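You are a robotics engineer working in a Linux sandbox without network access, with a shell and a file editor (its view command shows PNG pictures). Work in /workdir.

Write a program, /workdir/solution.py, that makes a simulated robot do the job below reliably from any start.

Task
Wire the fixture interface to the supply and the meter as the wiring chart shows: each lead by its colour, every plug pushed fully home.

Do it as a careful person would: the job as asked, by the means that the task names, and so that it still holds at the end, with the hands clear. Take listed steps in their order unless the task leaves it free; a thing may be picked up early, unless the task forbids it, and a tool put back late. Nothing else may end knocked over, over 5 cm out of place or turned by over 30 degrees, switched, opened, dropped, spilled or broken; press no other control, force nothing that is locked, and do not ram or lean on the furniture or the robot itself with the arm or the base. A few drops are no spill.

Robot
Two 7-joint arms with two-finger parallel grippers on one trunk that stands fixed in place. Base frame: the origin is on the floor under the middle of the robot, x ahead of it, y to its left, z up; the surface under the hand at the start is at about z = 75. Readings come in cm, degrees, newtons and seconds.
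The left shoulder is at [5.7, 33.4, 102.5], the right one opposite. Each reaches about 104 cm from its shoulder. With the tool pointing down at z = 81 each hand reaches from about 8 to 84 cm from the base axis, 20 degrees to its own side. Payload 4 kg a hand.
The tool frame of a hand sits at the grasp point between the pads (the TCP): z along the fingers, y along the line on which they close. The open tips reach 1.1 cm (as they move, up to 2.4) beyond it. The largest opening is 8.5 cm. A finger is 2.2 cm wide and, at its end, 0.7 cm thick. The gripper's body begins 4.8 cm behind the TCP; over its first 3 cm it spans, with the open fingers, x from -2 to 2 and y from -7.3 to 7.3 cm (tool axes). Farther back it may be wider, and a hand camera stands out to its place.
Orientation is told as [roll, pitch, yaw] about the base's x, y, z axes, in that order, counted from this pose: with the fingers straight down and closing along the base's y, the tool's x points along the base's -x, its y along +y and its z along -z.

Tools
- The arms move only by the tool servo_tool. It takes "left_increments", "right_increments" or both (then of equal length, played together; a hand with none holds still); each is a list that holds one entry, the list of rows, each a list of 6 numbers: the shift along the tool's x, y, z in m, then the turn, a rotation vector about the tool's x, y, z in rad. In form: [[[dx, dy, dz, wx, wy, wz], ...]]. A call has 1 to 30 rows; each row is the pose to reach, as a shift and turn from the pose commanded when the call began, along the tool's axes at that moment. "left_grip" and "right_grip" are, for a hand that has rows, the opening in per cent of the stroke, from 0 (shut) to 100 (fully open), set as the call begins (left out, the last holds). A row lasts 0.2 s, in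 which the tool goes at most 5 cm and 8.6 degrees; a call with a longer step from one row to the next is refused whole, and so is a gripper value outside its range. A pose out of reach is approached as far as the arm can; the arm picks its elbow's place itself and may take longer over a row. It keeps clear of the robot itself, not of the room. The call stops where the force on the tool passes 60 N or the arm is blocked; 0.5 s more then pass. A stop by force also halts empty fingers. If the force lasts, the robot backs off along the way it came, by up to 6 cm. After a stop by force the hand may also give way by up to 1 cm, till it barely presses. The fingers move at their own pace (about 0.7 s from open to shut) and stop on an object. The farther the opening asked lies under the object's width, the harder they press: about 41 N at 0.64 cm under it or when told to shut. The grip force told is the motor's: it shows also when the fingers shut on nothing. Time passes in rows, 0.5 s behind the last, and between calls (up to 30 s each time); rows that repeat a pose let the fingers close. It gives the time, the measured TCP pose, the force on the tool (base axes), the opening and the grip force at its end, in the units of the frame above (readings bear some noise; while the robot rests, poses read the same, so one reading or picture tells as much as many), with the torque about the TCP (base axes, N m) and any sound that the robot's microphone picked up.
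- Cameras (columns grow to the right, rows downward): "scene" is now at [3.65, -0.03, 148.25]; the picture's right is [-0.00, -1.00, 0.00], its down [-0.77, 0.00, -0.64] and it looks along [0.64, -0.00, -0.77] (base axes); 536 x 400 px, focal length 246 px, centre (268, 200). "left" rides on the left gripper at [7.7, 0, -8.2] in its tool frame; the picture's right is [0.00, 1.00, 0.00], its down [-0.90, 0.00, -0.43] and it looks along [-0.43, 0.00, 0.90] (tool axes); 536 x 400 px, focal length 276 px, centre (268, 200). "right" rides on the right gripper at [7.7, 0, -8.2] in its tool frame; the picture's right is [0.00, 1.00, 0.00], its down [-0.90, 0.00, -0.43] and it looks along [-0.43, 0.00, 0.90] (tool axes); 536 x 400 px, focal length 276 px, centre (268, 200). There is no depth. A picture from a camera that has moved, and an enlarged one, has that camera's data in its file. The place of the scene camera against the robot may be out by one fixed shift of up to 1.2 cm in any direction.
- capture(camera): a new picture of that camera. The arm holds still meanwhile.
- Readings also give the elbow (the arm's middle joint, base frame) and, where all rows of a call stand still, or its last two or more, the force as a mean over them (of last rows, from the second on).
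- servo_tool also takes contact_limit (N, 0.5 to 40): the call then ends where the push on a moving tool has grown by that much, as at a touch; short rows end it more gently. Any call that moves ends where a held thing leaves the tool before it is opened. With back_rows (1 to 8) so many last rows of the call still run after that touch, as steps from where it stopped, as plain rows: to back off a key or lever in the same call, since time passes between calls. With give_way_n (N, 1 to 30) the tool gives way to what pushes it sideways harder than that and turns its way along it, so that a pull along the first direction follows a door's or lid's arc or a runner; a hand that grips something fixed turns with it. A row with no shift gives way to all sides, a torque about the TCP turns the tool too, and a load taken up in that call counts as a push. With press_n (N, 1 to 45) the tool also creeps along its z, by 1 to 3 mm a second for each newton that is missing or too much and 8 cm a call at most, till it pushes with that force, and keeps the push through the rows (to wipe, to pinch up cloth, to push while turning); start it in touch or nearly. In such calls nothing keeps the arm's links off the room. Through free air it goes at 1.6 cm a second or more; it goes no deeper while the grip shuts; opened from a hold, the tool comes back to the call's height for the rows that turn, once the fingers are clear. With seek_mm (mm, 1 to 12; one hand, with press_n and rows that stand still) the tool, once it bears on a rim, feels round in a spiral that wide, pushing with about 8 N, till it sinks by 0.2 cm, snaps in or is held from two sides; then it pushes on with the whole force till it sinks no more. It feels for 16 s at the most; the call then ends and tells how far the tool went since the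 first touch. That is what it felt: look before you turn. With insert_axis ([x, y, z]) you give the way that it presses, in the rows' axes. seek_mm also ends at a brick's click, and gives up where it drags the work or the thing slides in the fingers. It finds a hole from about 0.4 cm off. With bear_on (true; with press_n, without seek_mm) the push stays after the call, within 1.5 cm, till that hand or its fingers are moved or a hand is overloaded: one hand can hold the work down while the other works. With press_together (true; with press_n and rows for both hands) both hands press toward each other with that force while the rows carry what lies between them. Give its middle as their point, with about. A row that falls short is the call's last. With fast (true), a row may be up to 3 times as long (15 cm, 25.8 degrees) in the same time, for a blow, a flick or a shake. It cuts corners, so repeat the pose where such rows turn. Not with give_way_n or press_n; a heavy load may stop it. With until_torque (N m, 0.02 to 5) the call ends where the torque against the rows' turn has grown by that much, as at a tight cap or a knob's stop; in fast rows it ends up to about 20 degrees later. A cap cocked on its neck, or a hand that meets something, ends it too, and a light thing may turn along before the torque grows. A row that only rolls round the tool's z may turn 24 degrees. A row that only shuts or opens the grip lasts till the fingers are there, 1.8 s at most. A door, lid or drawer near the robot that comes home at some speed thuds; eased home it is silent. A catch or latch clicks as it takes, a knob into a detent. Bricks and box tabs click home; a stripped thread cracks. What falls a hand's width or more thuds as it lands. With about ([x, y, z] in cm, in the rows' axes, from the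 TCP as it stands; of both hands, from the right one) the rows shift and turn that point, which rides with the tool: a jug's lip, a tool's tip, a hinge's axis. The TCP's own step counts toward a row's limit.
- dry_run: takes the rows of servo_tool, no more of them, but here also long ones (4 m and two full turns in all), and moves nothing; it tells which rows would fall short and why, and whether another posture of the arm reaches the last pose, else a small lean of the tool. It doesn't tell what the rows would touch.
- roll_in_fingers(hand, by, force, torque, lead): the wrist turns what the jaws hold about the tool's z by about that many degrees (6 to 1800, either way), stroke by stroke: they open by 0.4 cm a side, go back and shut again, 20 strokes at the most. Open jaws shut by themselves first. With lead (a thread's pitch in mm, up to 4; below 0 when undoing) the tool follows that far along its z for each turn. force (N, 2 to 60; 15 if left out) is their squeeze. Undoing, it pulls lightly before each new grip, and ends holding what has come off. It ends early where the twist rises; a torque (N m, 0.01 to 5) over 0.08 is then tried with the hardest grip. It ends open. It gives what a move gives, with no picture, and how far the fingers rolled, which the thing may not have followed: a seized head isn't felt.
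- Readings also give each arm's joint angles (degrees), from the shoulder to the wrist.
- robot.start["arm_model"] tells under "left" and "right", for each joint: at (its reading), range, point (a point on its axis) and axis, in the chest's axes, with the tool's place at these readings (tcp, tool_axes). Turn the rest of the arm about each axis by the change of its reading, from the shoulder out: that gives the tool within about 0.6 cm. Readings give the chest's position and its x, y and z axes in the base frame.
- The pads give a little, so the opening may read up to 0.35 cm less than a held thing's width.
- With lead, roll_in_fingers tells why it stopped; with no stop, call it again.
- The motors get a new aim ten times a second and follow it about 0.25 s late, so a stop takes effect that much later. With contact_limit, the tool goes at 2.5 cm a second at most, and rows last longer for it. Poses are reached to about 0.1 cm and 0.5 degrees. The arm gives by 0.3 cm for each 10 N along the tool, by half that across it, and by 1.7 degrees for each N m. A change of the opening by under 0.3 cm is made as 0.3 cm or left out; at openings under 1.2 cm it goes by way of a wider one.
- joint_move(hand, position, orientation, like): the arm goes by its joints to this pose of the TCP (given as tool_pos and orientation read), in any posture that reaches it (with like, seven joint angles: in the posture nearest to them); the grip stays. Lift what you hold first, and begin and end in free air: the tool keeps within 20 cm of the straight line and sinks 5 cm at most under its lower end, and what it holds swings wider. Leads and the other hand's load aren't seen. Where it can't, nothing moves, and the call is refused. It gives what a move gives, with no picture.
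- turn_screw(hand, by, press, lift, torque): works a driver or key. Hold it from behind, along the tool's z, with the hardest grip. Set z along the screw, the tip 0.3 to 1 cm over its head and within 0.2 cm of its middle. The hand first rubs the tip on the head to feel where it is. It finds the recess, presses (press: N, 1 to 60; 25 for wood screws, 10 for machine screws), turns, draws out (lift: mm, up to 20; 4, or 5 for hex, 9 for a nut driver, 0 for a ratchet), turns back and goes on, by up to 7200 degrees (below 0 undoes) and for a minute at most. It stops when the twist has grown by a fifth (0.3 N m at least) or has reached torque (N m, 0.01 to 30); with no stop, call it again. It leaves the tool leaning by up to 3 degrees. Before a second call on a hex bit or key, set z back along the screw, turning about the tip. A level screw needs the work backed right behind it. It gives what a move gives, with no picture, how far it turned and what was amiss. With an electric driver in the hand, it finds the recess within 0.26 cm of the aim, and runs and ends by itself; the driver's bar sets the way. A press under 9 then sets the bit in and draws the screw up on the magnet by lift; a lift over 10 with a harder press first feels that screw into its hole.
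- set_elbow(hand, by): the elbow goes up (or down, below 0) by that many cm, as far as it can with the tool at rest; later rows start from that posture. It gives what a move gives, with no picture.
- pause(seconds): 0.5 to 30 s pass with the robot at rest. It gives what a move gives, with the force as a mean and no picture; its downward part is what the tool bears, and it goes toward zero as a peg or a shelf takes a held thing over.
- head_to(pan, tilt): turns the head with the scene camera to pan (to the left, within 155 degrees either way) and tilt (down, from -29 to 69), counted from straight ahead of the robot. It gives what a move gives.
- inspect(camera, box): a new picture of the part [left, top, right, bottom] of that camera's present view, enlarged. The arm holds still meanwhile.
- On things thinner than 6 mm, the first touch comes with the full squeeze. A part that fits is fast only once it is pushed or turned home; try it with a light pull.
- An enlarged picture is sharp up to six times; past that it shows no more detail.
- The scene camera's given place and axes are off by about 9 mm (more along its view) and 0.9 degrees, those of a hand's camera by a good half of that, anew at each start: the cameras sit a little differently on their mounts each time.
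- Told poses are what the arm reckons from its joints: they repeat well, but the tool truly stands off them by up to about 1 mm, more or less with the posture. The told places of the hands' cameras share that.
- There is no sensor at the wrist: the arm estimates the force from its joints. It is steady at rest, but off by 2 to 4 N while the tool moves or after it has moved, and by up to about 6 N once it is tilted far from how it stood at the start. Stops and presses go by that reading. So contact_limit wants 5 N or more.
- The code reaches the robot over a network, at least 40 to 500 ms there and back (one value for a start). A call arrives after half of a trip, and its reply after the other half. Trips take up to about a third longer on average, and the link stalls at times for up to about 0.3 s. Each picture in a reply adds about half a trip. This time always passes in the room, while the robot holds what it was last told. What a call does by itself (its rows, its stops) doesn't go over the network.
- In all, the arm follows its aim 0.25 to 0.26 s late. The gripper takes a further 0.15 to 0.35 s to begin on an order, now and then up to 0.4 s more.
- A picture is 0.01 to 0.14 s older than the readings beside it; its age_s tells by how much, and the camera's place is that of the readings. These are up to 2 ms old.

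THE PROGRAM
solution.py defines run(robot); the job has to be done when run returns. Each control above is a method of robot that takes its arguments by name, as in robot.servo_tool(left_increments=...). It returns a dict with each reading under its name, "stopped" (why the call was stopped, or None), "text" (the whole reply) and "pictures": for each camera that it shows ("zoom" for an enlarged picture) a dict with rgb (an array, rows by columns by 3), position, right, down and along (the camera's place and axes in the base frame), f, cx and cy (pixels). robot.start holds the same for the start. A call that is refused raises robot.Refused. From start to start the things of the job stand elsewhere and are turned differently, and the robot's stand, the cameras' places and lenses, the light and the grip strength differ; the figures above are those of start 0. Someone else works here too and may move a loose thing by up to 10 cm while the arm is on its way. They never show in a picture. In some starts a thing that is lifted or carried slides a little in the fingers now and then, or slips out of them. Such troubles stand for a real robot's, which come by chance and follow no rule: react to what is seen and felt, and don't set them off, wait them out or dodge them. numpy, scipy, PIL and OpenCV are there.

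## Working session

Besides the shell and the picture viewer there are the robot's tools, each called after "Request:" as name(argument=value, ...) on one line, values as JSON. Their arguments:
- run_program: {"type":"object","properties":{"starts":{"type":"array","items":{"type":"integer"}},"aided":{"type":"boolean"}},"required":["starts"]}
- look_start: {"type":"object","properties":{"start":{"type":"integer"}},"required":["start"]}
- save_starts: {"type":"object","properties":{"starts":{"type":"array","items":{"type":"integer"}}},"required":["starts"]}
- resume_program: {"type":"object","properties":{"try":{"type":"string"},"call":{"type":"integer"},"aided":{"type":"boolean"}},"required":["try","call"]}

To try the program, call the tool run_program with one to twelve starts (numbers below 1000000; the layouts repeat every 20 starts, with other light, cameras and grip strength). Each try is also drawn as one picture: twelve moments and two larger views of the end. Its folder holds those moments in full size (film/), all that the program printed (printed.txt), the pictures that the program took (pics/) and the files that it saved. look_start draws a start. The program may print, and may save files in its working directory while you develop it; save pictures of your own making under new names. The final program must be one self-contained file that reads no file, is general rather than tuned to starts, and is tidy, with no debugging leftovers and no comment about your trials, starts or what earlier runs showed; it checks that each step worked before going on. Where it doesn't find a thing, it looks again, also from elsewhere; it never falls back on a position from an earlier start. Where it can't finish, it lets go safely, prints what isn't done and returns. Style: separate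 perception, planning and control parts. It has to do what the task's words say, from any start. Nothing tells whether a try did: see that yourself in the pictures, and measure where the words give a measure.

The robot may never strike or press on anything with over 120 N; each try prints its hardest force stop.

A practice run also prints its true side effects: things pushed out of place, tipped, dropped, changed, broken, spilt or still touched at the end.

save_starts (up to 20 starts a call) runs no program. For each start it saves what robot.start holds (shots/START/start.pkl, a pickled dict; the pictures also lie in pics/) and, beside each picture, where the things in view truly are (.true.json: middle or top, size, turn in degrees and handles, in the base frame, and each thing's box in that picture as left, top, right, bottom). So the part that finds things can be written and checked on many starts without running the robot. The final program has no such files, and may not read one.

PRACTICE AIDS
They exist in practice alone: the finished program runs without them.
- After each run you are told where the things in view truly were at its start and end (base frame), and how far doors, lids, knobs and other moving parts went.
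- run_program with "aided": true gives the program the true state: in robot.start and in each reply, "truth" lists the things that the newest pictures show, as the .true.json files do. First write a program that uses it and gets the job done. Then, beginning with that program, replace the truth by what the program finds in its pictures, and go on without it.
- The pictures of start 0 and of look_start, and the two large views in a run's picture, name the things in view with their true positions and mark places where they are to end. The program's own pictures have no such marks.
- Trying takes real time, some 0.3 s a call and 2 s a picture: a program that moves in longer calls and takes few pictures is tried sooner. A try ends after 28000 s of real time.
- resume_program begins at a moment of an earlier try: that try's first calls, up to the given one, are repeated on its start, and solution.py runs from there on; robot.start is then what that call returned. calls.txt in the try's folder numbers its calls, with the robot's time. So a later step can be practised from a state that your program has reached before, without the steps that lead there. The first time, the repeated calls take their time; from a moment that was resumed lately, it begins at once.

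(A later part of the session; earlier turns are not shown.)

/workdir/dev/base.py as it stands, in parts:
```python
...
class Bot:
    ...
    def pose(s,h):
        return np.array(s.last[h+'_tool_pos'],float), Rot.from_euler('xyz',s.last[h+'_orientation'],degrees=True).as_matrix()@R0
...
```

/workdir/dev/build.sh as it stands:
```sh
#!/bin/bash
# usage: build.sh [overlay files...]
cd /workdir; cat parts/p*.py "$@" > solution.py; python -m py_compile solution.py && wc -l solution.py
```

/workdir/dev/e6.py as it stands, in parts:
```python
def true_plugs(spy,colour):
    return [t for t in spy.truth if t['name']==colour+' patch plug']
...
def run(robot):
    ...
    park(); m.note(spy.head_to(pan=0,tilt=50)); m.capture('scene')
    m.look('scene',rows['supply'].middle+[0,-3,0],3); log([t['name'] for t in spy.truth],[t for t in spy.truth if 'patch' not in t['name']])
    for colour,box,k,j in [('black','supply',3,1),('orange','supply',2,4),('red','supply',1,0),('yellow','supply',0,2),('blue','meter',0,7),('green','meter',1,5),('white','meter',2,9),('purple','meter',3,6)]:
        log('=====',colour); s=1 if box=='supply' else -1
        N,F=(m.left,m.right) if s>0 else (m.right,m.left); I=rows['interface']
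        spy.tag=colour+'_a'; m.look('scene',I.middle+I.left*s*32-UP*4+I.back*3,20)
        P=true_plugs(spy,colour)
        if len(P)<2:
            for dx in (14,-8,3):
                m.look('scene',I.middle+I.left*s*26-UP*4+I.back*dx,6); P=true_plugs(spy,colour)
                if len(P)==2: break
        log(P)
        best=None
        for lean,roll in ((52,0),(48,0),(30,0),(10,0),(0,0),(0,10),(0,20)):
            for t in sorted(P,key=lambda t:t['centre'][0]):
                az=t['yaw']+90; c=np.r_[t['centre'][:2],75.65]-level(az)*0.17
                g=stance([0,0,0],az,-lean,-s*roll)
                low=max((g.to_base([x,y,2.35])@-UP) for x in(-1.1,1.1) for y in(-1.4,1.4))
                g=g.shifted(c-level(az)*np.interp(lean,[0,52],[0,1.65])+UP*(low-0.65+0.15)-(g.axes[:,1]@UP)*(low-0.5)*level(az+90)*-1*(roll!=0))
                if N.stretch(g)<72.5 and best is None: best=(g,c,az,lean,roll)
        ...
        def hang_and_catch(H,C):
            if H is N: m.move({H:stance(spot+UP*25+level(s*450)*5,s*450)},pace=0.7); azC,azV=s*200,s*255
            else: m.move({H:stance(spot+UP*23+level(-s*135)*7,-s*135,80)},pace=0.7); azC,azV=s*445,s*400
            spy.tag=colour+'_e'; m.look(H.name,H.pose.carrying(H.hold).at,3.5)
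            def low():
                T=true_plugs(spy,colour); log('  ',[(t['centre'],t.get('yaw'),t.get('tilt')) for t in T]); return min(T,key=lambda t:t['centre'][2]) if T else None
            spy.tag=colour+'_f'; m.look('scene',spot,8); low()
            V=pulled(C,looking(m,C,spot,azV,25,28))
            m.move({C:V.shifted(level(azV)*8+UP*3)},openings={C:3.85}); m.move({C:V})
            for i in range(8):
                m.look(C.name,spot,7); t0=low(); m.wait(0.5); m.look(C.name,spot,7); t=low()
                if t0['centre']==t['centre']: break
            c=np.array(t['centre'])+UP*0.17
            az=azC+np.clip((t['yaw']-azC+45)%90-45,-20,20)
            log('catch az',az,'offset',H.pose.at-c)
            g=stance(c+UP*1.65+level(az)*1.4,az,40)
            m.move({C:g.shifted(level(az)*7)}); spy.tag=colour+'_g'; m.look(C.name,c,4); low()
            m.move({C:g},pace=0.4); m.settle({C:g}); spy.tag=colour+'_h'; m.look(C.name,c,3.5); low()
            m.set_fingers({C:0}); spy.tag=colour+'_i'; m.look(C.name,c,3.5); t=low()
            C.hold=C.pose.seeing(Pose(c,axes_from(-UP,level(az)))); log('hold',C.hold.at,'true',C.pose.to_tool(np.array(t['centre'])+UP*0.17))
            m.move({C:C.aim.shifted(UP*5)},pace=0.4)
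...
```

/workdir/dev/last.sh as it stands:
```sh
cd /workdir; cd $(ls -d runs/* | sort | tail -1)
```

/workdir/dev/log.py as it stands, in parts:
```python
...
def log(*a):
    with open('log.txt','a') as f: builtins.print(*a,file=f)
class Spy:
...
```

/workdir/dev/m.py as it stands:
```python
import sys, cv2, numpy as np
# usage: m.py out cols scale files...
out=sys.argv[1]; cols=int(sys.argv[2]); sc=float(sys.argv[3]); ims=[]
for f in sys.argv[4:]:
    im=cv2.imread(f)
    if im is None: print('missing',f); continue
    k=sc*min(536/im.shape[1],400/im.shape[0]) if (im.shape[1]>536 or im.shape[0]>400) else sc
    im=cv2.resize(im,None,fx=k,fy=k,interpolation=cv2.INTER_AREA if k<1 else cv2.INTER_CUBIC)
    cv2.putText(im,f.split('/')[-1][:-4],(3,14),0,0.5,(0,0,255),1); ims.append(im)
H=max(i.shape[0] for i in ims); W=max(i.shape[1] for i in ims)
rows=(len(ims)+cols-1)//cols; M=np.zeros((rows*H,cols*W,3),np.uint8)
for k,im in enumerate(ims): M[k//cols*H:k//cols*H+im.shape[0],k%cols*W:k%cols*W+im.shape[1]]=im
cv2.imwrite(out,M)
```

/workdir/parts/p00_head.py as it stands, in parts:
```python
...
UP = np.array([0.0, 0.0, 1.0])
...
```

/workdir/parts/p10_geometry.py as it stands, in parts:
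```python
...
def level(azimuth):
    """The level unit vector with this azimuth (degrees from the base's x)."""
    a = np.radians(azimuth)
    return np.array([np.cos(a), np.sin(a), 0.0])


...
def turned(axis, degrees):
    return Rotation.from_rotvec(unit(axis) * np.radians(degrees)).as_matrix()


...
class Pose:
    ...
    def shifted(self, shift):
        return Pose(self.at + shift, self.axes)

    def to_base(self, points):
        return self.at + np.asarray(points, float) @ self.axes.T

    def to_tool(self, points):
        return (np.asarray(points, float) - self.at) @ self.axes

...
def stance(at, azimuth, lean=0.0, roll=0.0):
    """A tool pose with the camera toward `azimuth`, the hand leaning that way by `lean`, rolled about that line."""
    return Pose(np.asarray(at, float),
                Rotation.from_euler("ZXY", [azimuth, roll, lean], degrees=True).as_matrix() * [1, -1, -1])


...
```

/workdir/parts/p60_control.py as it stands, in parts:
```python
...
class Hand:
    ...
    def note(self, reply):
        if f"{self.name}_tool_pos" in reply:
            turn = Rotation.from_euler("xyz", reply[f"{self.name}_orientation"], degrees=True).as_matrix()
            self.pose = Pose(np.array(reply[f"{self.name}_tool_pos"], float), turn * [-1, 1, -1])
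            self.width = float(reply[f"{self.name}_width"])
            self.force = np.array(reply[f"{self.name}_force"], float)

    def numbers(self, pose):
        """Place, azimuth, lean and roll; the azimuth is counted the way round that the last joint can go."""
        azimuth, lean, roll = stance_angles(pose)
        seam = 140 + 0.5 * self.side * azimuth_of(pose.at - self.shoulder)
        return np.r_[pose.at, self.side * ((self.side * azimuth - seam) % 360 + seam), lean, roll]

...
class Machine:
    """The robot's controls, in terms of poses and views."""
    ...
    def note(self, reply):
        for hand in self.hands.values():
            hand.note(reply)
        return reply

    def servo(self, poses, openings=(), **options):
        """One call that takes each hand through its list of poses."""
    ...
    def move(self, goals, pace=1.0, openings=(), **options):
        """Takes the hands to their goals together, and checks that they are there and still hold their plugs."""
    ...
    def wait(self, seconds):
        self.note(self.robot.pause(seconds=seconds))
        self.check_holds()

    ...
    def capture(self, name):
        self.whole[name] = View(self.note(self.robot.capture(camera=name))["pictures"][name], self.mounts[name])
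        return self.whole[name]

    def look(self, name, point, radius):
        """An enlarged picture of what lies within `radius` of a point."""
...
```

Request:
run_program(starts=[0], aided=true)

```text
start 0: the program crashed; ended at 48 s after 26 calls; force stops 0; side effects: patch black a is still touched; picture: runs/013_start0/film.png
truly, at the start (base frame, cm): yellow patch lead middle [71.4, 40.5, 75.3]; yellow patch plug middle [67.6, 32.4, 75.6], turned 169.0 degrees; yellow patch plug middle [71.8, 31.6, 75.6], turned 169.0 degrees; red patch lead middle [50.2, 37.8, 75.3]; red patch plug middle [47.6, 29.2, 75.6], turned 177.0 degrees; red patch plug middle [51.8, 29.0, 75.6], turned 177.0 degrees; orange patch lead middle [77.1, 39.1, 75.3]; orange patch plug middle [75.6, 30.3, 75.6], turned -176.0 degrees; orange patch plug middle [79.8, 30.6, 75.6], turned -176.0 degrees; black patch lead middle [57.0, 37.7, 75.3]; black patch plug middle [58.2, 28.9, 75.6], turned -159.0 degrees; black patch plug middle [62.1, 30.4, 75.6], turned -159.0 degrees; blue patch lead middle [70.7, -29.2, 75.3]; blue patch plug middle [67.5, -20.8, 75.6], turned 7.0 degrees; blue patch plug middle [71.6, -20.3, 75.6], turned 7.0 degrees; green patch lead middle [49.1, -32.2, 75.4]
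truly, at the end (base frame, cm): yellow patch lead middle [71.4, 40.5, 75.3]; yellow patch plug middle [67.6, 32.4, 75.6], turned 169.0 degrees; yellow patch plug middle [71.8, 31.6, 75.6], turned 169.0 degrees; red patch lead middle [50.2, 37.8, 75.3]; red patch plug middle [47.6, 29.2, 75.6], turned 177.0 degrees; red patch plug middle [51.8, 29.0, 75.6], turned 177.0 degrees; orange patch lead middle [77.1, 39.1, 75.3]; orange patch plug middle [75.6, 30.3, 75.6], turned -176.0 degrees; orange patch plug middle [79.8, 30.6, 75.6], turned -176.0 degrees; black patch lead middle [56.1, 28.8, 100.5]; black patch plug middle [55.6, 33.8, 108.2], turned 0.0 degrees; black patch plug middle [55.0, 28.7, 85.7], turned 158.0 degrees; blue patch plug middle [67.5, -20.8, 75.6], turned 7.0 degrees; blue patch plug middle [71.6, -20.3, 75.6], turned 7.0 degrees; green patch plug middle [48.4, -23.0, 75.6], turned -8.0 degrees; green patch plug middle [52.7, -24.3, 75.7], turned -9.0 degrees
Traceback (most recent call last):
  File "solution.py", line 528, in run
    hang_and_catch(N,F)
    ~~~~~~~~~~~~~~^^^^^
  File "solution.py", line 523, in hang_and_catch
    m.move({C:g.shifted(level(az)*7)}); spy.tag=colour+'_g'; m.look(C.name,c,4); low()
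    ~~~~~~^^^^^^^^^^^^^^^^^^^^^^^^^^^^
  File "solution.py", line 397, in move
    raise Setback(f"the {hand.name} hand can't get to where it was sent")
<run_path>.Setback: the right hand can't get to where it was sent
```

```bash
cd /workdir; . dev/last.sh; grep -v PIC log.txt | sed -E 's/\|? ?(left|right) joints allow[^]]*\]//g' | cut -c1-330 | head -120
```

```text
1 servo t 2.6 r0  L [42.05,40.03,112.0] [0.2,0.2,50.1] F[0.2,0.3,-0.3] w8.53 J[-53,13,-53,83,10,88,129] R [41.98,-40.03,111.98] [0.0,-0.2,-50.0] F[0.2,-1.9,-0.8] w8.53 J[-16,7,-6,85,0,87,140] 
2 head_ t 3.8 r1 {'pan': 0, 'tilt': 50} 
['yellow patch lead', 'yellow patch plug', 'yellow patch plug', 'red patch lead', 'red patch plug', 'red patch plug', 'orange patch lead', 'orange patch plug', 'orange patch plug', 'black patch lead', 'black patch plug', 'black patch plug', 'blue patch lead', 'blue patch plug', 'blue patch plug', 'green patch lead'] []
===== black
[{'name': 'black patch plug', 'centre': [58.2, 28.9, 75.6], 'size': [1.3, 1.3, 5.0], 'yaw': -159.0, 'tilt': 90, 'foot_top_z': [75.0, 76.3]}, {'name': 'black patch plug', 'centre': [62.1, 30.4, 75.6], 'size': [1.3, 1.3, 5.0], 'yaw': -159.0, 'tilt': 90, 'foot_top_z': [75.0, 76.3]}]
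grasp [57.55 30.6  77.46] -69.0 52 0 47.881673247352815
6 servo t 8.6 r3 {'left_grip': 32.9} L [57.55,30.63,97.47] [0.2,51.7,111.1] F[-0.4,1.9,1.7] w2.76 J[-55,44,-49,95,-25,50,101]
7 servo t 10.5 r4  L [57.53,30.62,86.44] [0.2,51.7,111.0] F[-1.0,0.2,1.9] w2.76 J[-53,57,-47,99,-22,38,109]
9 servo t 12.4 r5  L [57.52,30.62,79.92] [0.2,51.7,111.0] F[-0.6,-0.7,2.5] w2.76 J[-52,65,-45,99,-20,32,114]
11 servo t 14.7 r6  L [57.54,30.61,77.45] [0.2,51.7,111.0] F[-0.9,0.0,3.0] w2.76 J[-52,68,-45,99,-19,30,115]
12 servo t 16.6 r7 {'left_grip': 0.0} L [57.54,30.61,77.46] [0.2,51.7,111.0] F[-0.9,0.1,3.3] w1.27 J[-52,68,-45,99,-19,30,115]
hold [-0.39 -0.01  2.43] [ 0.62 -0.    0.78]
14 servo t 19.0 r9  L [57.51,30.64,85.5] [0.3,52.0,111.2] F[-0.7,0.3,0.0] w1.27 J[-54,58,-47,99,-21,37,109]
15 servo t 22.1 r11  L [57.55,30.63,107.47] [-0.1,15.2,110.9] F[-0.3,0.7,-0.5] w1.27 J[-24,27,-30,70,0,78,66]
16 servo t 26.6 r15  L [56.57,32.28,109.12] [0.0,7.4,-169.6] F[0.0,0.2,-1.2] w1.33 J[-4,21,-10,71,5,79,-15]
17 servo t 31.1 r18  L [55.66,34.08,110.83] [-0.1,0.2,-90.0] F[-0.5,0.4,-1.5] w1.33 J[2,25,6,61,-2,92,-86]
   [([55.6, 33.9, 108.2], -1.0, 39), ([57.1, 26.1, 86.0], 164.0, 4)]
20 servo t 36.4 r23 {'right_grip': 45.3} R [46.32,-14.71,107.23] [0.1,-12.5,-167.4] F[0.2,-1.0,0.0] w3.8 J[21,27,-2,66,-1,98,-11]
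21 servo t 41.1 r26 {'right_grip': 45.3} R [50.67,10.58,102.47] [0.2,-25.0,74.6] F[-1.0,-1.5,-1.0] w3.8 J[47,30,17,75,-30,59,-126]
22 servo t 42.8 r27  R [52.69,18.29,99.46] [0.2,-24.9,74.7] F[-0.8,-1.1,0.2] w3.8 J[50,41,17,62,-30,60,-132]
   [([55.6, 33.8, 108.2], 0.0, 39), ([55.0, 28.7, 85.7], 158.0, 4)]
24 pause t 44.4 r28 {'seconds': 0.5} 
   [([55.6, 33.8, 108.2], 0.0, 39), ([55.0, 28.7, 85.7], 158.0, 4)]
catch az 180.0 offset [ 0.64  5.36 24.96]
26 servo t 47.7 r30  R [51.36,20.42,96.92] [-0.2,-28.2,134.7] F[-2.1,0.6,0.3] w3.8 J[37,71,4,2,-34,107,-91] right hand out of reach, approached as far as the arm can: row 10 (row 10: joint 4 at its end (1 is at the shoulder); short by 0.3 cm and 5.0 degrees) 
```

```bash
cd /workdir; sed -i 's/seam = 140 + 0.5 \* self.side/seam = 140 + self.side/' parts/p60_control.py; python - <<'E'
s=open('dev/e6.py').read()
s=s.replace("azC,azV=s*200,s*255","azC,azV=s*200,s*220")
s=s.replace("""            for dx in (14,-8,3):
                m.look('scene',I.middle+I.left*s*26-UP*4+I.back*dx,6); P=true_plugs(spy,colour)
                if len(P)==2: break
""","""            m.move({N:stance([55,s*33,92],s*270,-30)}); m.capture(N.name); P=true_plugs(spy,colour)
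            if len(P)<2: m.move({N:stance([68,s*33,85],s*270,-30)}); m.capture(N.name); P=true_plugs(spy,colour)
""")
s=s.replace("m.look('scene',spot,8); low()","m.look('scene',spot,8)")
open('dev/e6.py','w').write(s)
E
dev/build.sh dev/log.py dev/e6.py; cat > dev/sh.sh <<'E'
# show the log of a run: sh.sh [run] 
cd /workdir; d=${1:-$(ls -d runs/* | sort | tail -1)}; grep -v PIC $d/log.txt | sed -E 's/\|? ?(left|right) joints allow[^]]*\]//g; s/; the commanded pose is now the measured one//' | cut -c1-${W:-300}
E
chmod +x dev/sh.sh
```

```text
555 solution.py
```

Request:
run_program(starts=[0], aided=true)

```text
start 0: the program crashed; ended at 83 s after 52 calls; force stops 0; side effects: none; picture: runs/014_start0/film.png
truly, at the start (base frame, cm): yellow patch lead middle [71.4, 40.5, 75.3]; yellow patch plug middle [67.6, 32.4, 75.6], turned 169.0 degrees; yellow patch plug middle [71.8, 31.6, 75.6], turned 169.0 degrees; red patch lead middle [50.2, 37.8, 75.3]; red patch plug middle [47.6, 29.2, 75.6], turned 177.0 degrees; red patch plug middle [51.8, 29.0, 75.6], turned 177.0 degrees; orange patch lead middle [77.1, 39.1, 75.3]; orange patch plug middle [75.6, 30.3, 75.6], turned -176.0 degrees; orange patch plug middle [79.8, 30.6, 75.6], turned -176.0 degrees; black patch lead middle [57.0, 37.7, 75.3]; black patch plug middle [58.2, 28.9, 75.6], turned -159.0 degrees; black patch plug middle [62.1, 30.4, 75.6], turned -159.0 degrees; blue patch lead middle [70.7, -29.2, 75.3]; blue patch plug middle [67.5, -20.8, 75.6], turned 7.0 degrees; blue patch plug middle [71.6, -20.3, 75.6], turned 7.0 degrees; green patch lead middle [49.1, -32.2, 75.4]
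truly, at the end (base frame, cm): yellow patch lead middle [71.4, 40.5, 75.3]; yellow patch plug middle [67.6, 32.4, 75.6], turned 169.0 degrees; yellow patch plug middle [71.8, 31.6, 75.6], turned 169.0 degrees; red patch lead middle [50.2, 37.8, 75.3]; red patch plug middle [47.6, 29.2, 75.6], turned 177.0 degrees; red patch plug middle [51.8, 29.0, 75.6], turned 177.0 degrees; orange patch lead middle [77.1, 39.1, 75.3]; orange patch plug middle [75.6, 30.3, 75.6], turned -176.0 degrees; orange patch plug middle [79.8, 30.6, 75.6], turned -176.0 degrees; black patch lead middle [64.8, 9.3, 83.6]; black patch plug middle [71.5, 7.9, 80.9], turned -1.0 degrees; black patch plug middle [59.5, 15.9, 80.9], turned 179.0 degrees; blue patch plug middle [67.5, -20.8, 75.6], turned 7.0 degrees; blue patch plug middle [71.6, -20.3, 75.6], turned 7.0 degrees; white patch plug middle [75.1, -22.1, 75.6], turned 1.0 degrees; white patch plug middle [79.3, -22.1, 75.6], turned 1.0 degrees
Traceback (most recent call last):
  File "solution.py", line 551, in run
    m.move({h:h.aim.shifted(level(A[h])*5+UP*1.5) for h in S},pace=0.3)
    ~~~~~~^^^^^^^^^^^^^^^^^^^^^^^^^^^^^^^^^^^^^^^^^^^^^^^^^^^^^^^^^^^^^
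  File "solution.py", line 397, in move
    raise Setback(f"the {hand.name} hand can't get to where it was sent")
<run_path>.Setback: the right hand can't get to where it was sent
```

```bash
cd /workdir; dev/sh.sh | wc -l;  dev/sh.sh | sed -n 17,75p
```

```text
51
20 servo t 35.6 r21 {'right_grip': 45.3} R [40.96,16.8,102.48] [-0.1,-25.1,40.0] F[-0.7,-2.1,-0.2] w3.8 J[35,31,-37,81,36,54,137]
21 servo t 37.4 r22  R [47.11,21.9,99.43] [-0.1,-25.0,39.9] F[-1.4,-0.5,0.4] w3.8 J[38,42,-35,66,39,57,141]
   [([55.6, 33.8, 108.2], -1.0, 38), ([54.1, 27.9, 85.8], 157.0, 4)]
23 pause t 38.9 r23 {'seconds': 0.5} 
   [([55.6, 33.8, 108.2], -1.0, 38), ([55.3, 26.8, 85.9], 161.0, 1)]
   [([55.6, 33.8, 108.2], -1.0, 38), ([56.0, 28.5, 85.7], 161.0, 3)]
26 pause t 40.7 r25 {'seconds': 0.5} 
   [([55.6, 33.8, 108.2], -1.0, 38), ([54.9, 28.6, 85.7], 159.0, 4)]
   [([55.6, 33.8, 108.2], -1.0, 38), ([54.9, 28.6, 85.7], 159.0, 4)]
29 pause t 42.5 r26 {'seconds': 0.5} 
   [([55.6, 33.8, 108.2], -1.0, 38), ([54.9, 28.6, 85.7], 159.0, 4)]
catch az 180.0 offset [ 0.73  5.45 24.96]
31 servo t 45.3 r28  R [46.41,28.63,87.47] [0.2,-40.1,0.2] F[1.9,-3.3,0.6] w3.8 J[70,59,-3,54,47,60,86]
   [([55.6, 33.8, 108.2], -1.0, 38), ([54.9, 28.6, 85.7], 159.0, 4)]
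33 servo t 47.7 r29  R [53.54,28.58,87.53] [0.0,-39.9,0.1] F[1.1,-1.2,2.0] w3.8 J[64,63,-4,44,46,61,95]
   [([55.6, 33.8, 108.2], 0.0, 38), ([54.9, 28.6, 85.7], 159.0, 4)]
35 servo t 50.0 r30 {'right_grip': 0.0} R [53.53,28.59,87.55] [0.0,-39.9,0.1] F[0.8,-1.4,1.9] w1.33 J[64,63,-4,44,46,61,95]
   [([55.6, 33.8, 108.2], 0.0, 38), ([55.0, 28.6, 85.7], 179.0, 1)]
hold [0.03 0.01 2.17] true [-0.05  0.01  2.23]
37 servo t 52.2 r32  R [53.52,28.59,92.48] [0.0,-39.9,0.1] F[-0.2,-1.4,2.3] w1.33 J[64,61,-5,41,45,66,99]
38 servo t 55.2 r34  L [64.55,24.71,99.16] [0.1,-37.9,-90.5] F[-2.0,0.2,0.5] w1.33 J[-12,44,-4,61,-34,82,-72] R [48.24,27.98,99.19] [0.1,-39.9,-0.4] F[1.1,-2.6,0.3] w1.33 J[67,54,-5,44,44,72,98] 
39 servo t 57.8 r37  L [71.55,12.73,99.15] [0.1,-37.9,-90.5] F[-1.6,0.4,1.2] w1.27 J[0,54,-3,41,-35,84,-87] R [55.18,15.94,99.18] [0.1,-39.9,-0.4] F[0.5,-1.7,-0.1] w1.33 J[56,41,-5,69,46,56,97] 
40 servo t 60.5 r39  L [71.51,12.77,85.13] [0.1,-37.9,-90.5] F[-0.7,-0.1,1.5] w1.27 J[0,61,-4,52,-36,69,-76] R [55.19,15.94,85.23] [0.1,-39.9,-0.4] F[0.9,-0.8,1.6] w1.33 J[59,51,0,78,55,42,81] 
41 servo t 62.4 r40  L [71.53,9.77,84.53] [0.1,-37.9,-90.5] F[-0.5,0.4,1.3] w1.27 J[1,62,-5,52,-36,67,-78] R [58.2,16.0,84.54] [0.1,-39.9,-0.4] F[0.4,-2.5,1.0] w1.33 J[56,53,0,73,54,42,84] 
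42 servo t 63.7 r41  R [58.18,15.89,84.67] [0.1,-40.0,-0.4] F[1.2,-2.7,1.7] w1.33 J[56,53,0,74,54,42,84]
   [71.49  7.87 79.8 ] [([71.5, 8.0, 82.7], -1.0, 1), ([59.7, 15.9, 82.8], 179.0, 1)]
   [59.55 15.94 79.8 ] [([71.5, 8.0, 82.7], -1.0, 1), ([59.7, 15.9, 82.8], 179.0, 1)]
45 servo t 67.7 r45 {'press_n': 12, 'seek_mm': 5} L [71.5,9.78,83.19] [-0.1,-39.2,-90.5] F[-1.2,-0.3,1.7] w1.27 J[0,63,-5,52,-37,66,-76] | the left tool went since the first touch: [0.01, 0.08, -0.53] | stopped in row 5 (left hand): it sank and bears again, or is held from two sides
46 servo t 70.4 r46 {'press_n': 20} L [71.53,9.79,82.69] [0.1,-39.7,-90.9] F[-7.4,3.7,19.8] w1.27 J[0,64,-6,52,-37,66,-75] | heard: snap
47 servo t 75.2 r51 {'press_n': 12, 'seek_mm': 5} R [57.99,15.88,83.19] [0.6,-40.5,-0.8] F[-0.8,-2.4,2.8] w1.33 J[57,54,0,75,56,39,81] | the right tool went since the first touch: [-0.1, -0.06, -0.8] | stopped in row 5 (right hand): it sank and bears again, or is held from two sides
48 servo t 78.0 r53 {'press_n': 20} R [57.97,15.9,82.69] [0.6,-41.2,-1.0] F[-8.2,-8.6,19.2] w1.27 J[57,55,1,75,57,39,79] | heard: snap
49 servo t 80.1 r54 {'left_grip': 27.1, 'right_grip': 27.1} L [71.64,9.82,82.63] [-0.1,-39.7,-91.0] F[-0.3,-0.6,0.9] w2.29 J[0,64,-6,52,-37,66,-75] R [58.0,15.9,82.6] [0.6,-41.2,-1.0] F[-0.1,-3.0,0.4] w2.29 J[58,55,1,75,57,39,79] 
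   [71.49  7.87 79.8 ] [([71.5, 7.9, 80.9], -1.0, 1), ([59.5, 15.9, 80.9], 179.0, 0)]
   [59.55 15.94 79.8 ] [([71.5, 7.9, 80.9], -1.0, 1), ([59.5, 15.9, 80.9], 179.0, 0)]
52 servo t 82.8 r55  L [71.57,14.82,84.17] [0.0,-39.7,-91.0] F[-0.2,-1.9,-0.5] w2.29 J[-3,63,-5,52,-36,70,-73] R [53.09,15.85,82.86] [0.6,-40.7,-1.0] F[1.5,-3.2,-0.3] w2.29 J[62,52,2,82,58,39,73] 
```

```bash
cd /workdir; . dev/last.sh; tail -3 log.txt | cut -c1-900; grep -n "^4[0-9]\|^5[0-9]" calls.txt | tail -5; cd /workdir; python dev/m.py tmp/a.png 4 0.75 runs/014_start0/0{08,10,13,18,19,30,32,34,36,43,44,50,51}_*.png runs/014_start0/film/$(ls runs/014_start0/film | tail -1); ls runs/014_start0/film
```

```text
51 PIC 051_black_k_right
   [59.55 15.94 79.8 ] [([71.5, 7.9, 80.9], -1.0, 1), ([59.5, 15.9, 80.9], 179.0, 0)]
52 servo t 82.8 r55  L [71.57,14.82,84.17] [0.0,-39.7,-91.0] F[-0.2,-1.9,-0.5] w2.29 J[-3,63,-5,52,-36,70,-73] R [53.09,15.85,82.86] [0.6,-40.7,-1.0] F[1.5,-3.2,-0.3] w2.29 J[62,52,2,82,58,39,73] left joints allow a turn about the tool's z of: [280.0, -110.0] | right joints allow a turn about the tool's z of: [330.0, -110.0]
48:48 78.0 s servo_tool
49:49 80.1 s servo_tool
50:50 80.2 s inspect
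51:51 80.5 s inspect
52:52 82.8 s servo_tool
00_0s.png
01_4s.png
02_17s.png
03_22s.png
04_31s.png
05_37s.png
06_48s.png
07_55s.png
08_60s.png
09_68s.png
10_80s.png
11_83s.png
```

View /workdir/tmp/a.png

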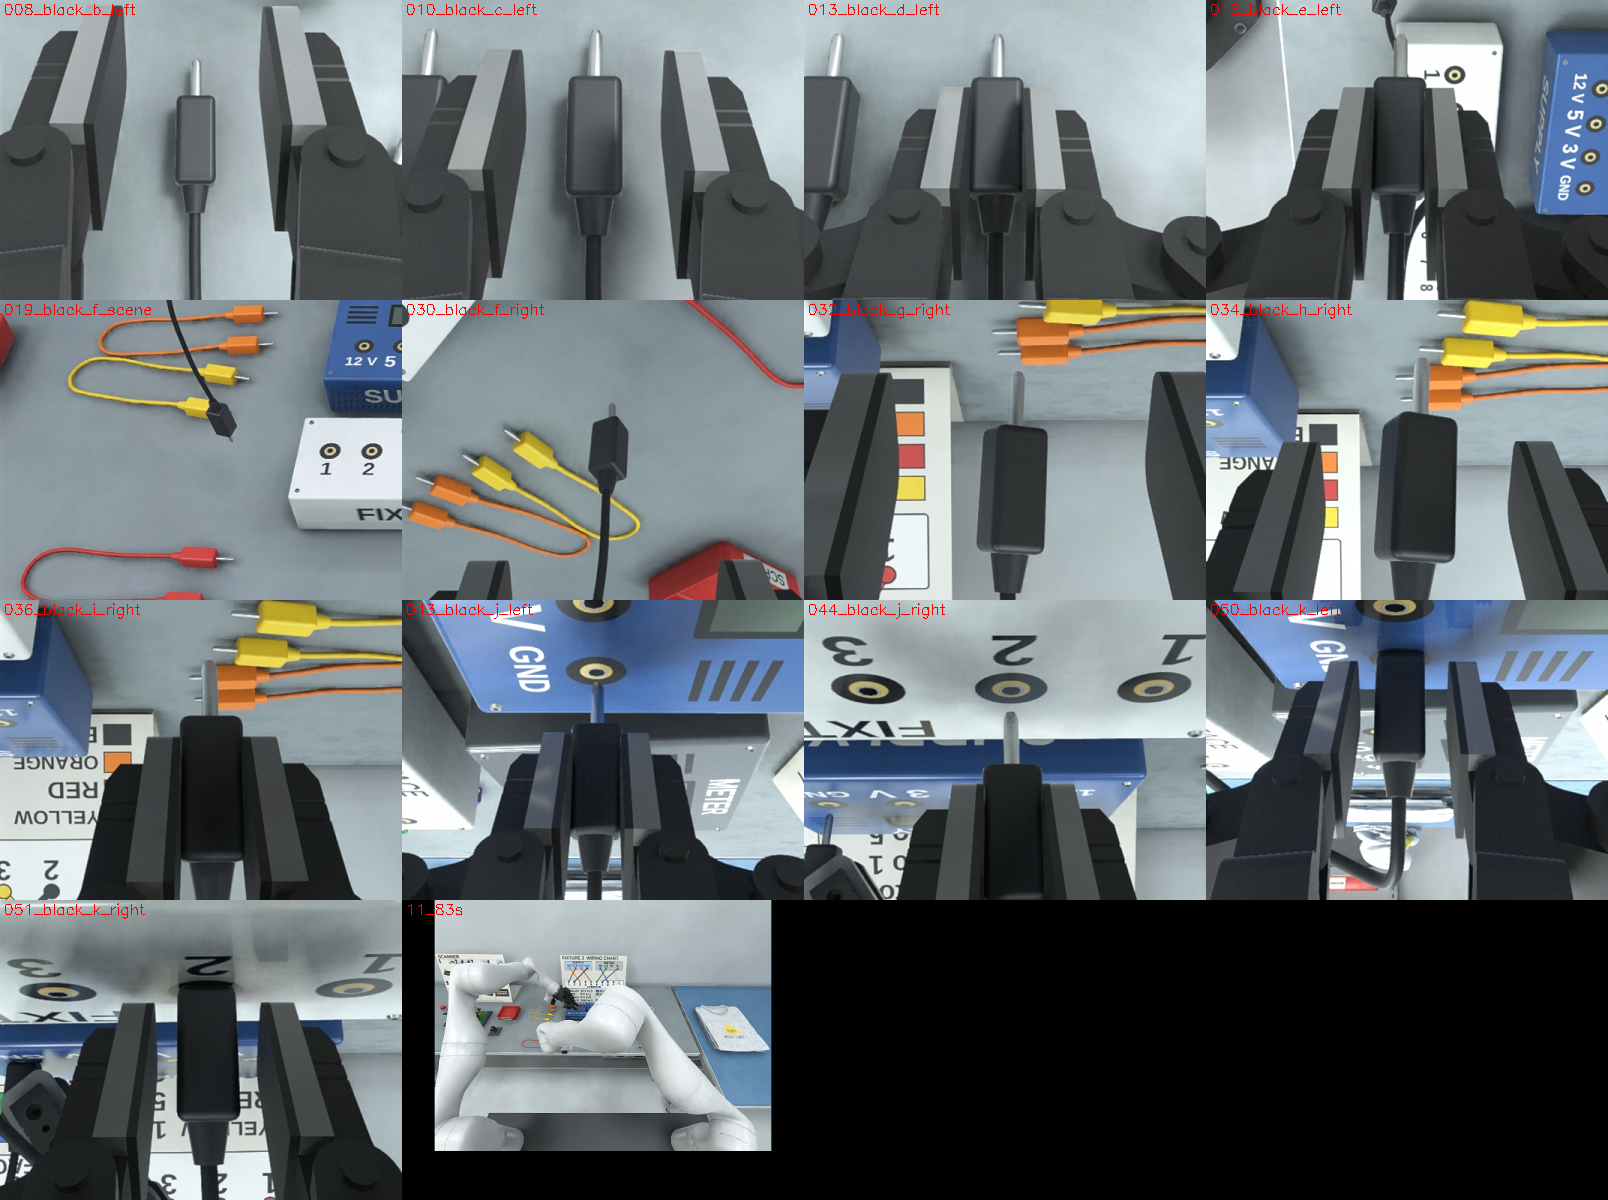

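```bash
cd /workdir; cat > dev/e7.py <<'E'
def run(robot):
    spy=Spy(robot); m=Machine(spy); h=m.right
    def raw(d,n=3,**kw):
        v=h.pose.axes.T@np.array(d,float)/100
        m.note(spy.servo_tool(right_increments=[[[*(v*(i+1)/n).tolist(),0,0,0] for i in range(n)]],**kw))
    ax=(h.pose.axes.T@-UP).tolist()
    raw([0,0,0],10,press_n=20,insert_axis=ax); log(spy.last['text'])
    m.wait(1); log(spy.last['right_force'],spy.last['right_tool_pos'])
    raw([0,0,0]); raw([0,0,0.02]); raw([0,0,0.3]); raw([0,0,0.3]); raw([0,0,0.3]);raw([0,0,0.3])
    for i in range(8): raw([0,0,0.2])
E
dev/build.sh dev/log.py dev/e7.py
```

```text
474 solution.py
```

Request:
resume_program(try="014_start0", call=47, aided=true)

```text
start 0: the program ran to its end; ended at 100 s after 19 calls; force stops 0; side effects: patch black a is still touched; patch black b is still touched; picture: runs/015_start0/film.png
truly, at the start (base frame, cm): yellow patch lead middle [71.4, 40.5, 75.3]; yellow patch plug middle [67.6, 32.4, 75.6], turned 169.0 degrees; yellow patch plug middle [71.8, 31.6, 75.6], turned 169.0 degrees; red patch lead middle [50.2, 37.8, 75.3]; red patch plug middle [47.6, 29.2, 75.6], turned 177.0 degrees; red patch plug middle [51.8, 29.0, 75.6], turned 177.0 degrees; orange patch lead middle [77.1, 39.1, 75.3]; orange patch plug middle [75.6, 30.3, 75.6], turned -176.0 degrees; orange patch plug middle [79.8, 30.6, 75.6], turned -176.0 degrees; black patch lead middle [57.0, 37.7, 75.3]; black patch plug middle [58.2, 28.9, 75.6], turned -159.0 degrees; black patch plug middle [62.1, 30.4, 75.6], turned -159.0 degrees; blue patch lead middle [70.7, -29.2, 75.3]; blue patch plug middle [67.5, -20.8, 75.6], turned 7.0 degrees; blue patch plug middle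 [71.6, -20.3, 75.6], turned 7.0 degrees; green patch lead middle [49.1, -32.2, 75.4]
truly, at the end (base frame, cm): yellow patch lead middle [71.4, 40.5, 75.3]; yellow patch plug middle [67.6, 32.4, 75.6], turned 169.0 degrees; yellow patch plug middle [71.8, 31.6, 75.6], turned 169.0 degrees; red patch lead middle [50.2, 37.8, 75.3]; red patch plug middle [47.6, 29.2, 75.6], turned 177.0 degrees; red patch plug middle [51.8, 29.0, 75.6], turned 177.0 degrees; orange patch lead middle [77.1, 39.1, 75.3]; orange patch plug middle [75.6, 30.3, 75.6], turned -176.0 degrees; orange patch plug middle [79.8, 30.6, 75.6], turned -176.0 degrees; black patch lead middle [64.8, 9.3, 84.4]; black patch plug middle [71.5, 7.9, 80.9], turned -1.0 degrees; black patch plug middle [59.6, 15.9, 82.3], turned 179.0 degrees; green patch plug middle [48.4, -23.0, 75.6], turned -8.0 degrees; green patch plug middle [52.7, -24.3, 75.7], turned -9.0 degrees; purple patch plug middle [56.9, -20.0, 75.6], turned -26.0 degrees; blue fixture supply middle [73.5, 13.0, 77.4], turned -90.0 degrees
```

```bash
cd /workdir; dev/sh.sh
```

```text
1 servo t 78.8 r3 {'press_n': 20} R [57.98,15.89,82.67] [0.7,-41.2,-1.1] F[-7.8,-8.3,20.4] w1.27 J[57,55,1,75,57,39,79] | heard: snap
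time: 78.8
left_tool_pos: [71.52, 9.81, 82.69]
left_orientation: [0.0, -39.7, -91.0]
left_force: [-2.7, 0.1, 3.8]
left_mean force: [-2.71, 0.29, 4.18]
left_torque: [0.36, 0.07, 0.11]
left_width: 1.27
left_gripper_force: 41.2
left_joint angles: [0.6, 64.7, -6.2, 52.3, -37.6, 66.7, -75.7]
left_elbow: [43.99, 33.2, 120.5]
right_tool_pos: [57.98, 15.89, 82.67]
right_orientation: [0.7, -41.2, -1.1]
right_force: [-7.8, -8.3, 20.4]
right_mean force: [-6.92, -7.26, 16.27]
right_torque: [0.02, 0.44, 0.32]
right_width: 1.27
right_gripper_force: 40.6
right_joint angles: [57.9, 55.1, 1.8, 75.8, 57.1, 39.4, 79.3]
right_elbow: [24.79, -4.01, 126.52]

chest position: [-0.07, -0.02, 102.49]
chest axes: [[1.0, 0.0, 0.0007], [0.0, 1.0, 0.0002], [-0.0007, -0.0002, 1.0]]
head pan, tilt: [0.0, 50.1]
heard: snap
2 pause t 80.5 r4 {'seconds': 1} 
[-7.9, -8.3, 20.3] [57.98, 15.89, 82.67]
3 servo t 81.8 r5  R [57.98,15.89,82.67] [0.7,-41.2,-1.1] F[-7.9,-8.3,20.2] w1.27 J[57,55,1,75,57,39,79]
4 servo t 83.1 r6  R [57.98,15.89,82.67] [0.7,-41.2,-1.1] F[-7.8,-8.3,20.3] w1.27 J[57,55,1,75,57,39,79]
5 servo t 84.4 r7  R [57.99,15.89,82.68] [0.6,-41.1,-1.0] F[-6.0,-6.7,15.4] w1.27 J[57,55,1,75,57,39,79]
6 servo t 85.7 r8  R [58.0,15.89,82.68] [0.6,-40.9,-0.9] F[-4.7,-5.4,11.6] w1.27 J[57,55,1,75,56,39,79]
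7 servo t 87.0 r9  R [58.01,15.89,82.69] [0.6,-40.8,-0.9] F[-3.3,-4.1,7.9] w1.27 J[57,55,1,75,56,39,80]
8 servo t 88.3 r10  R [58.02,15.89,82.7] [0.6,-40.6,-0.8] F[-1.9,-2.9,4.2] w1.27 J[57,54,1,75,56,39,80]
9 servo t 89.6 r10  R [58.03,15.89,82.7] [0.6,-40.5,-0.8] F[-1.5,-2.4,2.8] w1.27 J[57,54,1,75,56,39,80]
10 servo t 90.9 r11  R [58.03,15.89,82.72] [0.6,-40.4,-0.8] F[-1.0,-1.7,-1.9] w1.27 J[57,54,0,75,56,39,80]
11 servo t 92.2 r12  R [58.03,15.87,82.96] [0.7,-40.4,-0.9] F[-0.5,-1.6,-4.5] w1.27 J[57,54,0,75,56,39,81]
12 servo t 93.6 r14  R [58.05,15.89,83.57] [0.8,-40.5,-1.0] F[-3.4,-2.7,-0.5] w1.27 J[56,54,0,75,56,40,81]
13 servo t 94.9 r14  R [58.05,15.88,83.6] [0.7,-40.5,-0.9] F[-1.8,-1.8,-0.8] w1.27 J[56,54,0,75,56,40,81]
14 servo t 97.0 r16  R [58.03,15.88,83.85] [0.7,-40.6,-0.9] F[-0.3,-3.9,3.8] w1.27 J[56,53,0,75,56,40,81] | heard: pop
15 servo t 98.3 r17  R [58.03,15.88,83.84] [0.7,-40.5,-0.8] F[0.3,-3.0,1.9] w1.27 J[56,53,0,75,55,40,81]
16 servo t 100.3 r18  R [58.08,15.91,84.19] [0.7,-40.6,-0.9] F[0.5,-3.1,0.7] w1.27 J[56,53,0,75,55,40,82]
```

```bash
cd /workdir; cat > dev/e7.py <<'E'
def run(robot):
    spy=Spy(robot); m=Machine(spy)
    def tr(h):
        spy.tag='t'; m.look(h.name,h.pose.to_base([1,0,3]),3.5); T=[t for t in spy.truth if t['name']=='black patch plug']
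        t=min(T,key=lambda t:np.linalg.norm(t['centre']-h.pose.at)); log('   truth',t['centre'],t['yaw'],t['tilt'],'in hand',h.pose.to_tool(t['centre']))
    for h,az,trials in ((m.left,90,[(0,0,0,5),(0.3,0,0,5),(0,-0.3,0,5),(0,0.5,0,8),(0,0,8,5),(0,0,-8,5)]),(m.right,180,[(0.3,0,0,5),(-0.5,0,0,8),(0.4,0.4,0,8),(0.7,0,0,10),(0,0,-14,5),(0,0,14,5)])):
        base=h.pose; tip=base.at-level(az)*1.6-UP*4.4
        for dx,dy,tilt,mm in trials:
            log('--- trial',h.name,dx,dy,tilt,mm)
            R=turned(level(az+90),tilt); g=Pose(tip+R@(base.at-tip)+[dx,dy,0],R@base.axes)
            m.move({h:g},pace=0.3); tr(h)
            m.servo({h:[h.aim]*5},press_n=22,seek_mm=mm,insert_axis=(h.aim.axes.T@-UP).tolist()); tr(h)
            try: m.move({h:h.aim.shifted(UP*2.2)},pace=0.15)
            except Setback as e: log(e)
E
dev/build.sh dev/log.py dev/e7.py
```

```text
478 solution.py
```

Request:
resume_program(try="014_start0", call=44, aided=true)

```text
start 0: the program ran to its end; ended at 245 s after 63 calls; force stops 0; side effects: patch black a is still touched; patch black b is still touched; picture: runs/016_start0/film.png
truly, at the start (base frame, cm): yellow patch lead middle [71.4, 40.5, 75.3]; yellow patch plug middle [67.6, 32.4, 75.6], turned 169.0 degrees; yellow patch plug middle [71.8, 31.6, 75.6], turned 169.0 degrees; red patch lead middle [50.2, 37.8, 75.3]; red patch plug middle [47.6, 29.2, 75.6], turned 177.0 degrees; red patch plug middle [51.8, 29.0, 75.6], turned 177.0 degrees; orange patch lead middle [77.1, 39.1, 75.3]; orange patch plug middle [75.6, 30.3, 75.6], turned -176.0 degrees; orange patch plug middle [79.8, 30.6, 75.6], turned -176.0 degrees; black patch lead middle [57.0, 37.7, 75.3]; black patch plug middle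 [58.2, 28.9, 75.6], turned -159.0 degrees; black patch plug middle [62.1, 30.4, 75.6], turned -159.0 degrees; blue patch lead middle [70.7, -29.2, 75.3]; blue patch plug middle [67.5, -20.8, 75.6], turned 7.0 degrees; blue patch plug middle [71.6, -20.3, 75.6], turned 7.0 degrees; green patch lead middle [49.1, -32.2, 75.4]
truly, at the end (base frame, cm): yellow patch lead middle [71.4, 40.5, 75.3]; yellow patch plug middle [67.6, 32.4, 75.6], turned 169.0 degrees; yellow patch plug middle [71.8, 31.6, 75.6], turned 169.0 degrees; red patch lead middle [50.2, 37.8, 75.3]; orange patch lead middle [77.1, 39.1, 75.3]; orange patch plug middle [75.6, 30.3, 75.6], turned -176.0 degrees; orange patch plug middle [79.8, 30.6, 75.6], turned -176.0 degrees; black patch lead middle [63.6, 9.5, 85.4]; black patch plug middle [71.0, 7.8, 81.7], turned -1.0 degrees; black patch plug middle [58.9, 15.9, 84.0], turned 179.0 degrees; blue patch lead middle [70.7, -29.2, 75.3]; blue patch plug middle [67.5, -20.8, 75.6], turned 7.0 degrees; blue patch plug middle [71.6, -20.3, 75.6], turned 7.0 degrees; green patch lead middle [49.1, -32.2, 75.4]; green patch plug middle [52.7, -24.3, 75.7], turned -9.0 degrees; white patch lead middle [77.4, -30.8, 75.3]
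```

```bash
cd /workdir; W=420 dev/sh.sh | sed -E 's/ J\[[^]]*\]//; s/stopped in row . \((left|right) hand\)//; s/the (left|right) tool went since the first touch/went/' | grep -v "servo t [0-9.]* r[0-9]*  [LR].*[0-9] *$"
```

```text
--- trial left 0 0 0 5
   truth [71.5, 8.0, 82.7] -1.0 1 in hand [-0.26 -0.01  2.55]
3 servo t 70.7 r6 {'press_n': 22, 'seek_mm': 5} L [71.52,9.81,82.7] [-0.3,-40.1,-91.0] F[-0.8,-0.9,2.6] w1.27 | went: [0.04, 0.12, -1.05] | heard: snap | : it sank and bears again, or is held from two sides
   truth [71.5, 7.9, 80.9] -1.0 1 in hand [-0.3   0.03  2.61]
5 servo t 73.1 r8  L [71.58,9.79,84.83] [-0.4,-40.1,-91.0] F[-0.6,0.1,-0.4] w1.27 | heard: pop
--- trial left 0.3 0 0 5
   truth [71.9, 8.0, 82.6] 0.0 1 in hand [-0.24  0.04  2.59]
8 servo t 80.9 r15 {'press_n': 22, 'seek_mm': 5} L [71.53,9.86,82.68] [-0.3,-40.9,-91.0] F[-0.8,-0.7,2.3] w1.27 | went: [-0.36, 0.08, -1.47] | heard: snap | : it sank and bears again, or is held from two sides
   truth [71.5, 8.0, 80.9] -1.0 2 in hand [-0.24  0.02  2.56]
10 servo t 83.3 r17  L [71.52,9.87,84.76] [-0.4,-40.9,-91.0] F[-0.1,0.8,0.3] w1.27 | heard: pop
--- trial left 0 -0.3 0 5
   truth [71.6, 7.6, 82.7] 0.0 1 in hand [-0.37  0.02  2.58]
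13 servo t 90.7 r23 {'press_n': 22, 'seek_mm': 5} L [71.52,9.8,82.68] [-0.5,-39.9,-90.7] F[0.3,1.1,1.5] w1.27 | went: [-0.05, 0.32, -1.44] | heard: snap | : it sank and bears again, or is held from two sides
   truth [71.5, 7.9, 80.9] -1.0 1 in hand [-0.32  0.03  2.58]
15 servo t 93.1 r25  L [71.6,9.78,84.81] [-0.5,-39.9,-90.7] F[-0.1,-0.1,-1.3] w1.27 | heard: pop
--- trial left 0 0.5 0 8
   truth [71.6, 8.5, 82.7] -1.0 1 in hand [-0.3   0.04  2.6 ]
18 servo t 105.7 r36 {'press_n': 22, 'seek_mm': 8} L [71.49,9.79,82.66] [0.0,-40.2,-90.6] F[0.6,0.4,3.2] w1.27 | went: [-0.09, -0.54, -1.45] | heard: snap | : it sank and bears again, or is held from two sides
   truth [71.5, 7.9, 80.9] -1.0 1 in hand [-0.31  0.03  2.56]
20 servo t 108.1 r38  L [71.5,9.72,84.83] [0.1,-40.2,-90.6] F[-1.0,1.0,-0.3] w1.27 | heard: pop
--- trial left 0 0 8 5
   truth [71.6, 8.3, 82.7] -1.0 6 in hand [-0.3  -0.    2.52]
23 servo t 127.5 r53 {'press_n': 22, 'seek_mm': 5} L [71.54,10.39,83.04] [-2.9,-49.3,-86.5] F[-0.6,-0.4,1.9] w1.27 | went: [0.03, 0.14, -0.39] | : it sank and bears again, or is held from two sides
   truth [71.6, 8.2, 81.6] 1.0 10 in hand [-0.34  0.06  2.6 ]
--- trial left 0 0 -8 5
   truth [71.6, 7.7, 82.7] 0.0 10 in hand [-0.27  0.03  2.52]
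28 servo t 138.0 r63 {'press_n': 22, 'seek_mm': 5} L [71.44,9.25,83.67] [-0.8,-32.1,-90.4] F[-1.1,-0.8,0.8] w1.27 | went: [-0.15, 0.07, -0.63] | : it sank and bears again, or is held from two sides
   truth [71.4, 7.6, 81.7] -1.0 8 in hand [-0.35  0.01  2.55]
the left hand can't get to where it was sent
--- trial right 0.3 0 0 5
   truth [60.0, 15.9, 82.8] 180.0 1 in hand [ 0.   -0.03  2.37]
33 servo t 154.5 r78 {'press_n': 22, 'seek_mm': 5} R [57.84,15.96,82.64] [-0.2,-42.6,-1.4] F[1.7,-1.7,3.1] w1.27 | went: [-0.76, 0.01, -1.45] | heard: snap | : it sank and bears again, or is held from two sides
   truth [59.4, 15.9, 80.9] 178.0 2 in hand [ 0.03 -0.01  2.34]
35 servo t 156.8 r80  R [57.85,15.97,84.81] [-0.3,-42.6,-1.4] F[0.7,-2.6,1.4] w1.27 | heard: pop
--- trial right -0.5 0 0 8
   truth [59.3, 15.9, 82.8] 179.0 0 in hand [-0.02 -0.02  2.41]
38 servo t 163.3 r86 {'press_n': 22, 'seek_mm': 8} R [57.82,15.93,82.65] [-0.4,-42.3,-0.7] F[1.2,-2.1,2.5] w1.27 | went: [-0.09, 0.04, -1.05] | heard: snap | : it sank and bears again, or is held from two sides
   truth [59.4, 15.9, 80.9] 179.0 2 in hand [0.01 0.01 2.36]
40 servo t 165.7 r89  R [57.84,15.95,84.81] [-0.4,-42.3,-0.7] F[0.5,-1.5,1.2] w1.27 | heard: pop
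--- trial right 0.4 0.4 0 8
   truth [60.2, 16.3, 82.8] 179.0 1 in hand [-0.05  0.01  2.4 ]
43 servo t 185.3 r108 {'press_n': 22, 'seek_mm': 8} R [58.52,17.02,84.05] [0.2,-39.9,-1.2] F[-4.8,-4.7,8.4] w1.27 | went: [-0.16, 0.7, -0.03]
   truth [60.1, 17.0, 82.3] 179.0 1 in hand [-0.09  0.    2.36]
--- trial right 0.7 0 0 10
   truth [60.6, 15.7, 82.3] 179.0 1 in hand [-0.03  0.02  2.32]
48 servo t 207.1 r130 {'press_n': 22, 'seek_mm': 10} R [59.77,15.62,84.02] [1.2,-40.1,-1.0] F[-1.3,2.6,7.4] w1.27 | went: [0.67, -0.11, -0.01]
   truth [61.3, 15.6, 82.3] 180.0 1 in hand [-0.06 -0.04  2.3 ]
--- trial right 0 0 -14 5
   truth [60.5, 15.2, 82.2] 179.0 14 in hand [-0.03 -0.06  2.37]
53 servo t 230.6 r151 {'press_n': 22, 'seek_mm': 5} R [59.12,16.32,84.04] [-5.8,-24.5,1.3] F[0.7,-1.8,2.9] w1.27 | went: [-0.32, 1.04, -0.26] | : it sank and bears again, or is held from two sides
   truth [60.1, 16.1, 82.0] 177.0 17 in hand [-0.04 -0.01  2.27]
--- trial right 0 0 14 5
   truth [59.1, 15.9, 82.7] 179.0 13 in hand [-0.05 -0.03  2.32]
58 servo t 242.7 r162 {'press_n': 22, 'seek_mm': 5} R [56.77,15.95,83.12] [0.2,-58.2,-1.4] F[-0.9,-3.5,4.8] w1.27 | went: [-0.45, 0.02, -0.41] | : it sank and bears again, or is held from two sides
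   truth [58.8, 15.9, 81.9] 179.0 18 in hand [-0.03 -0.01  2.37]
```

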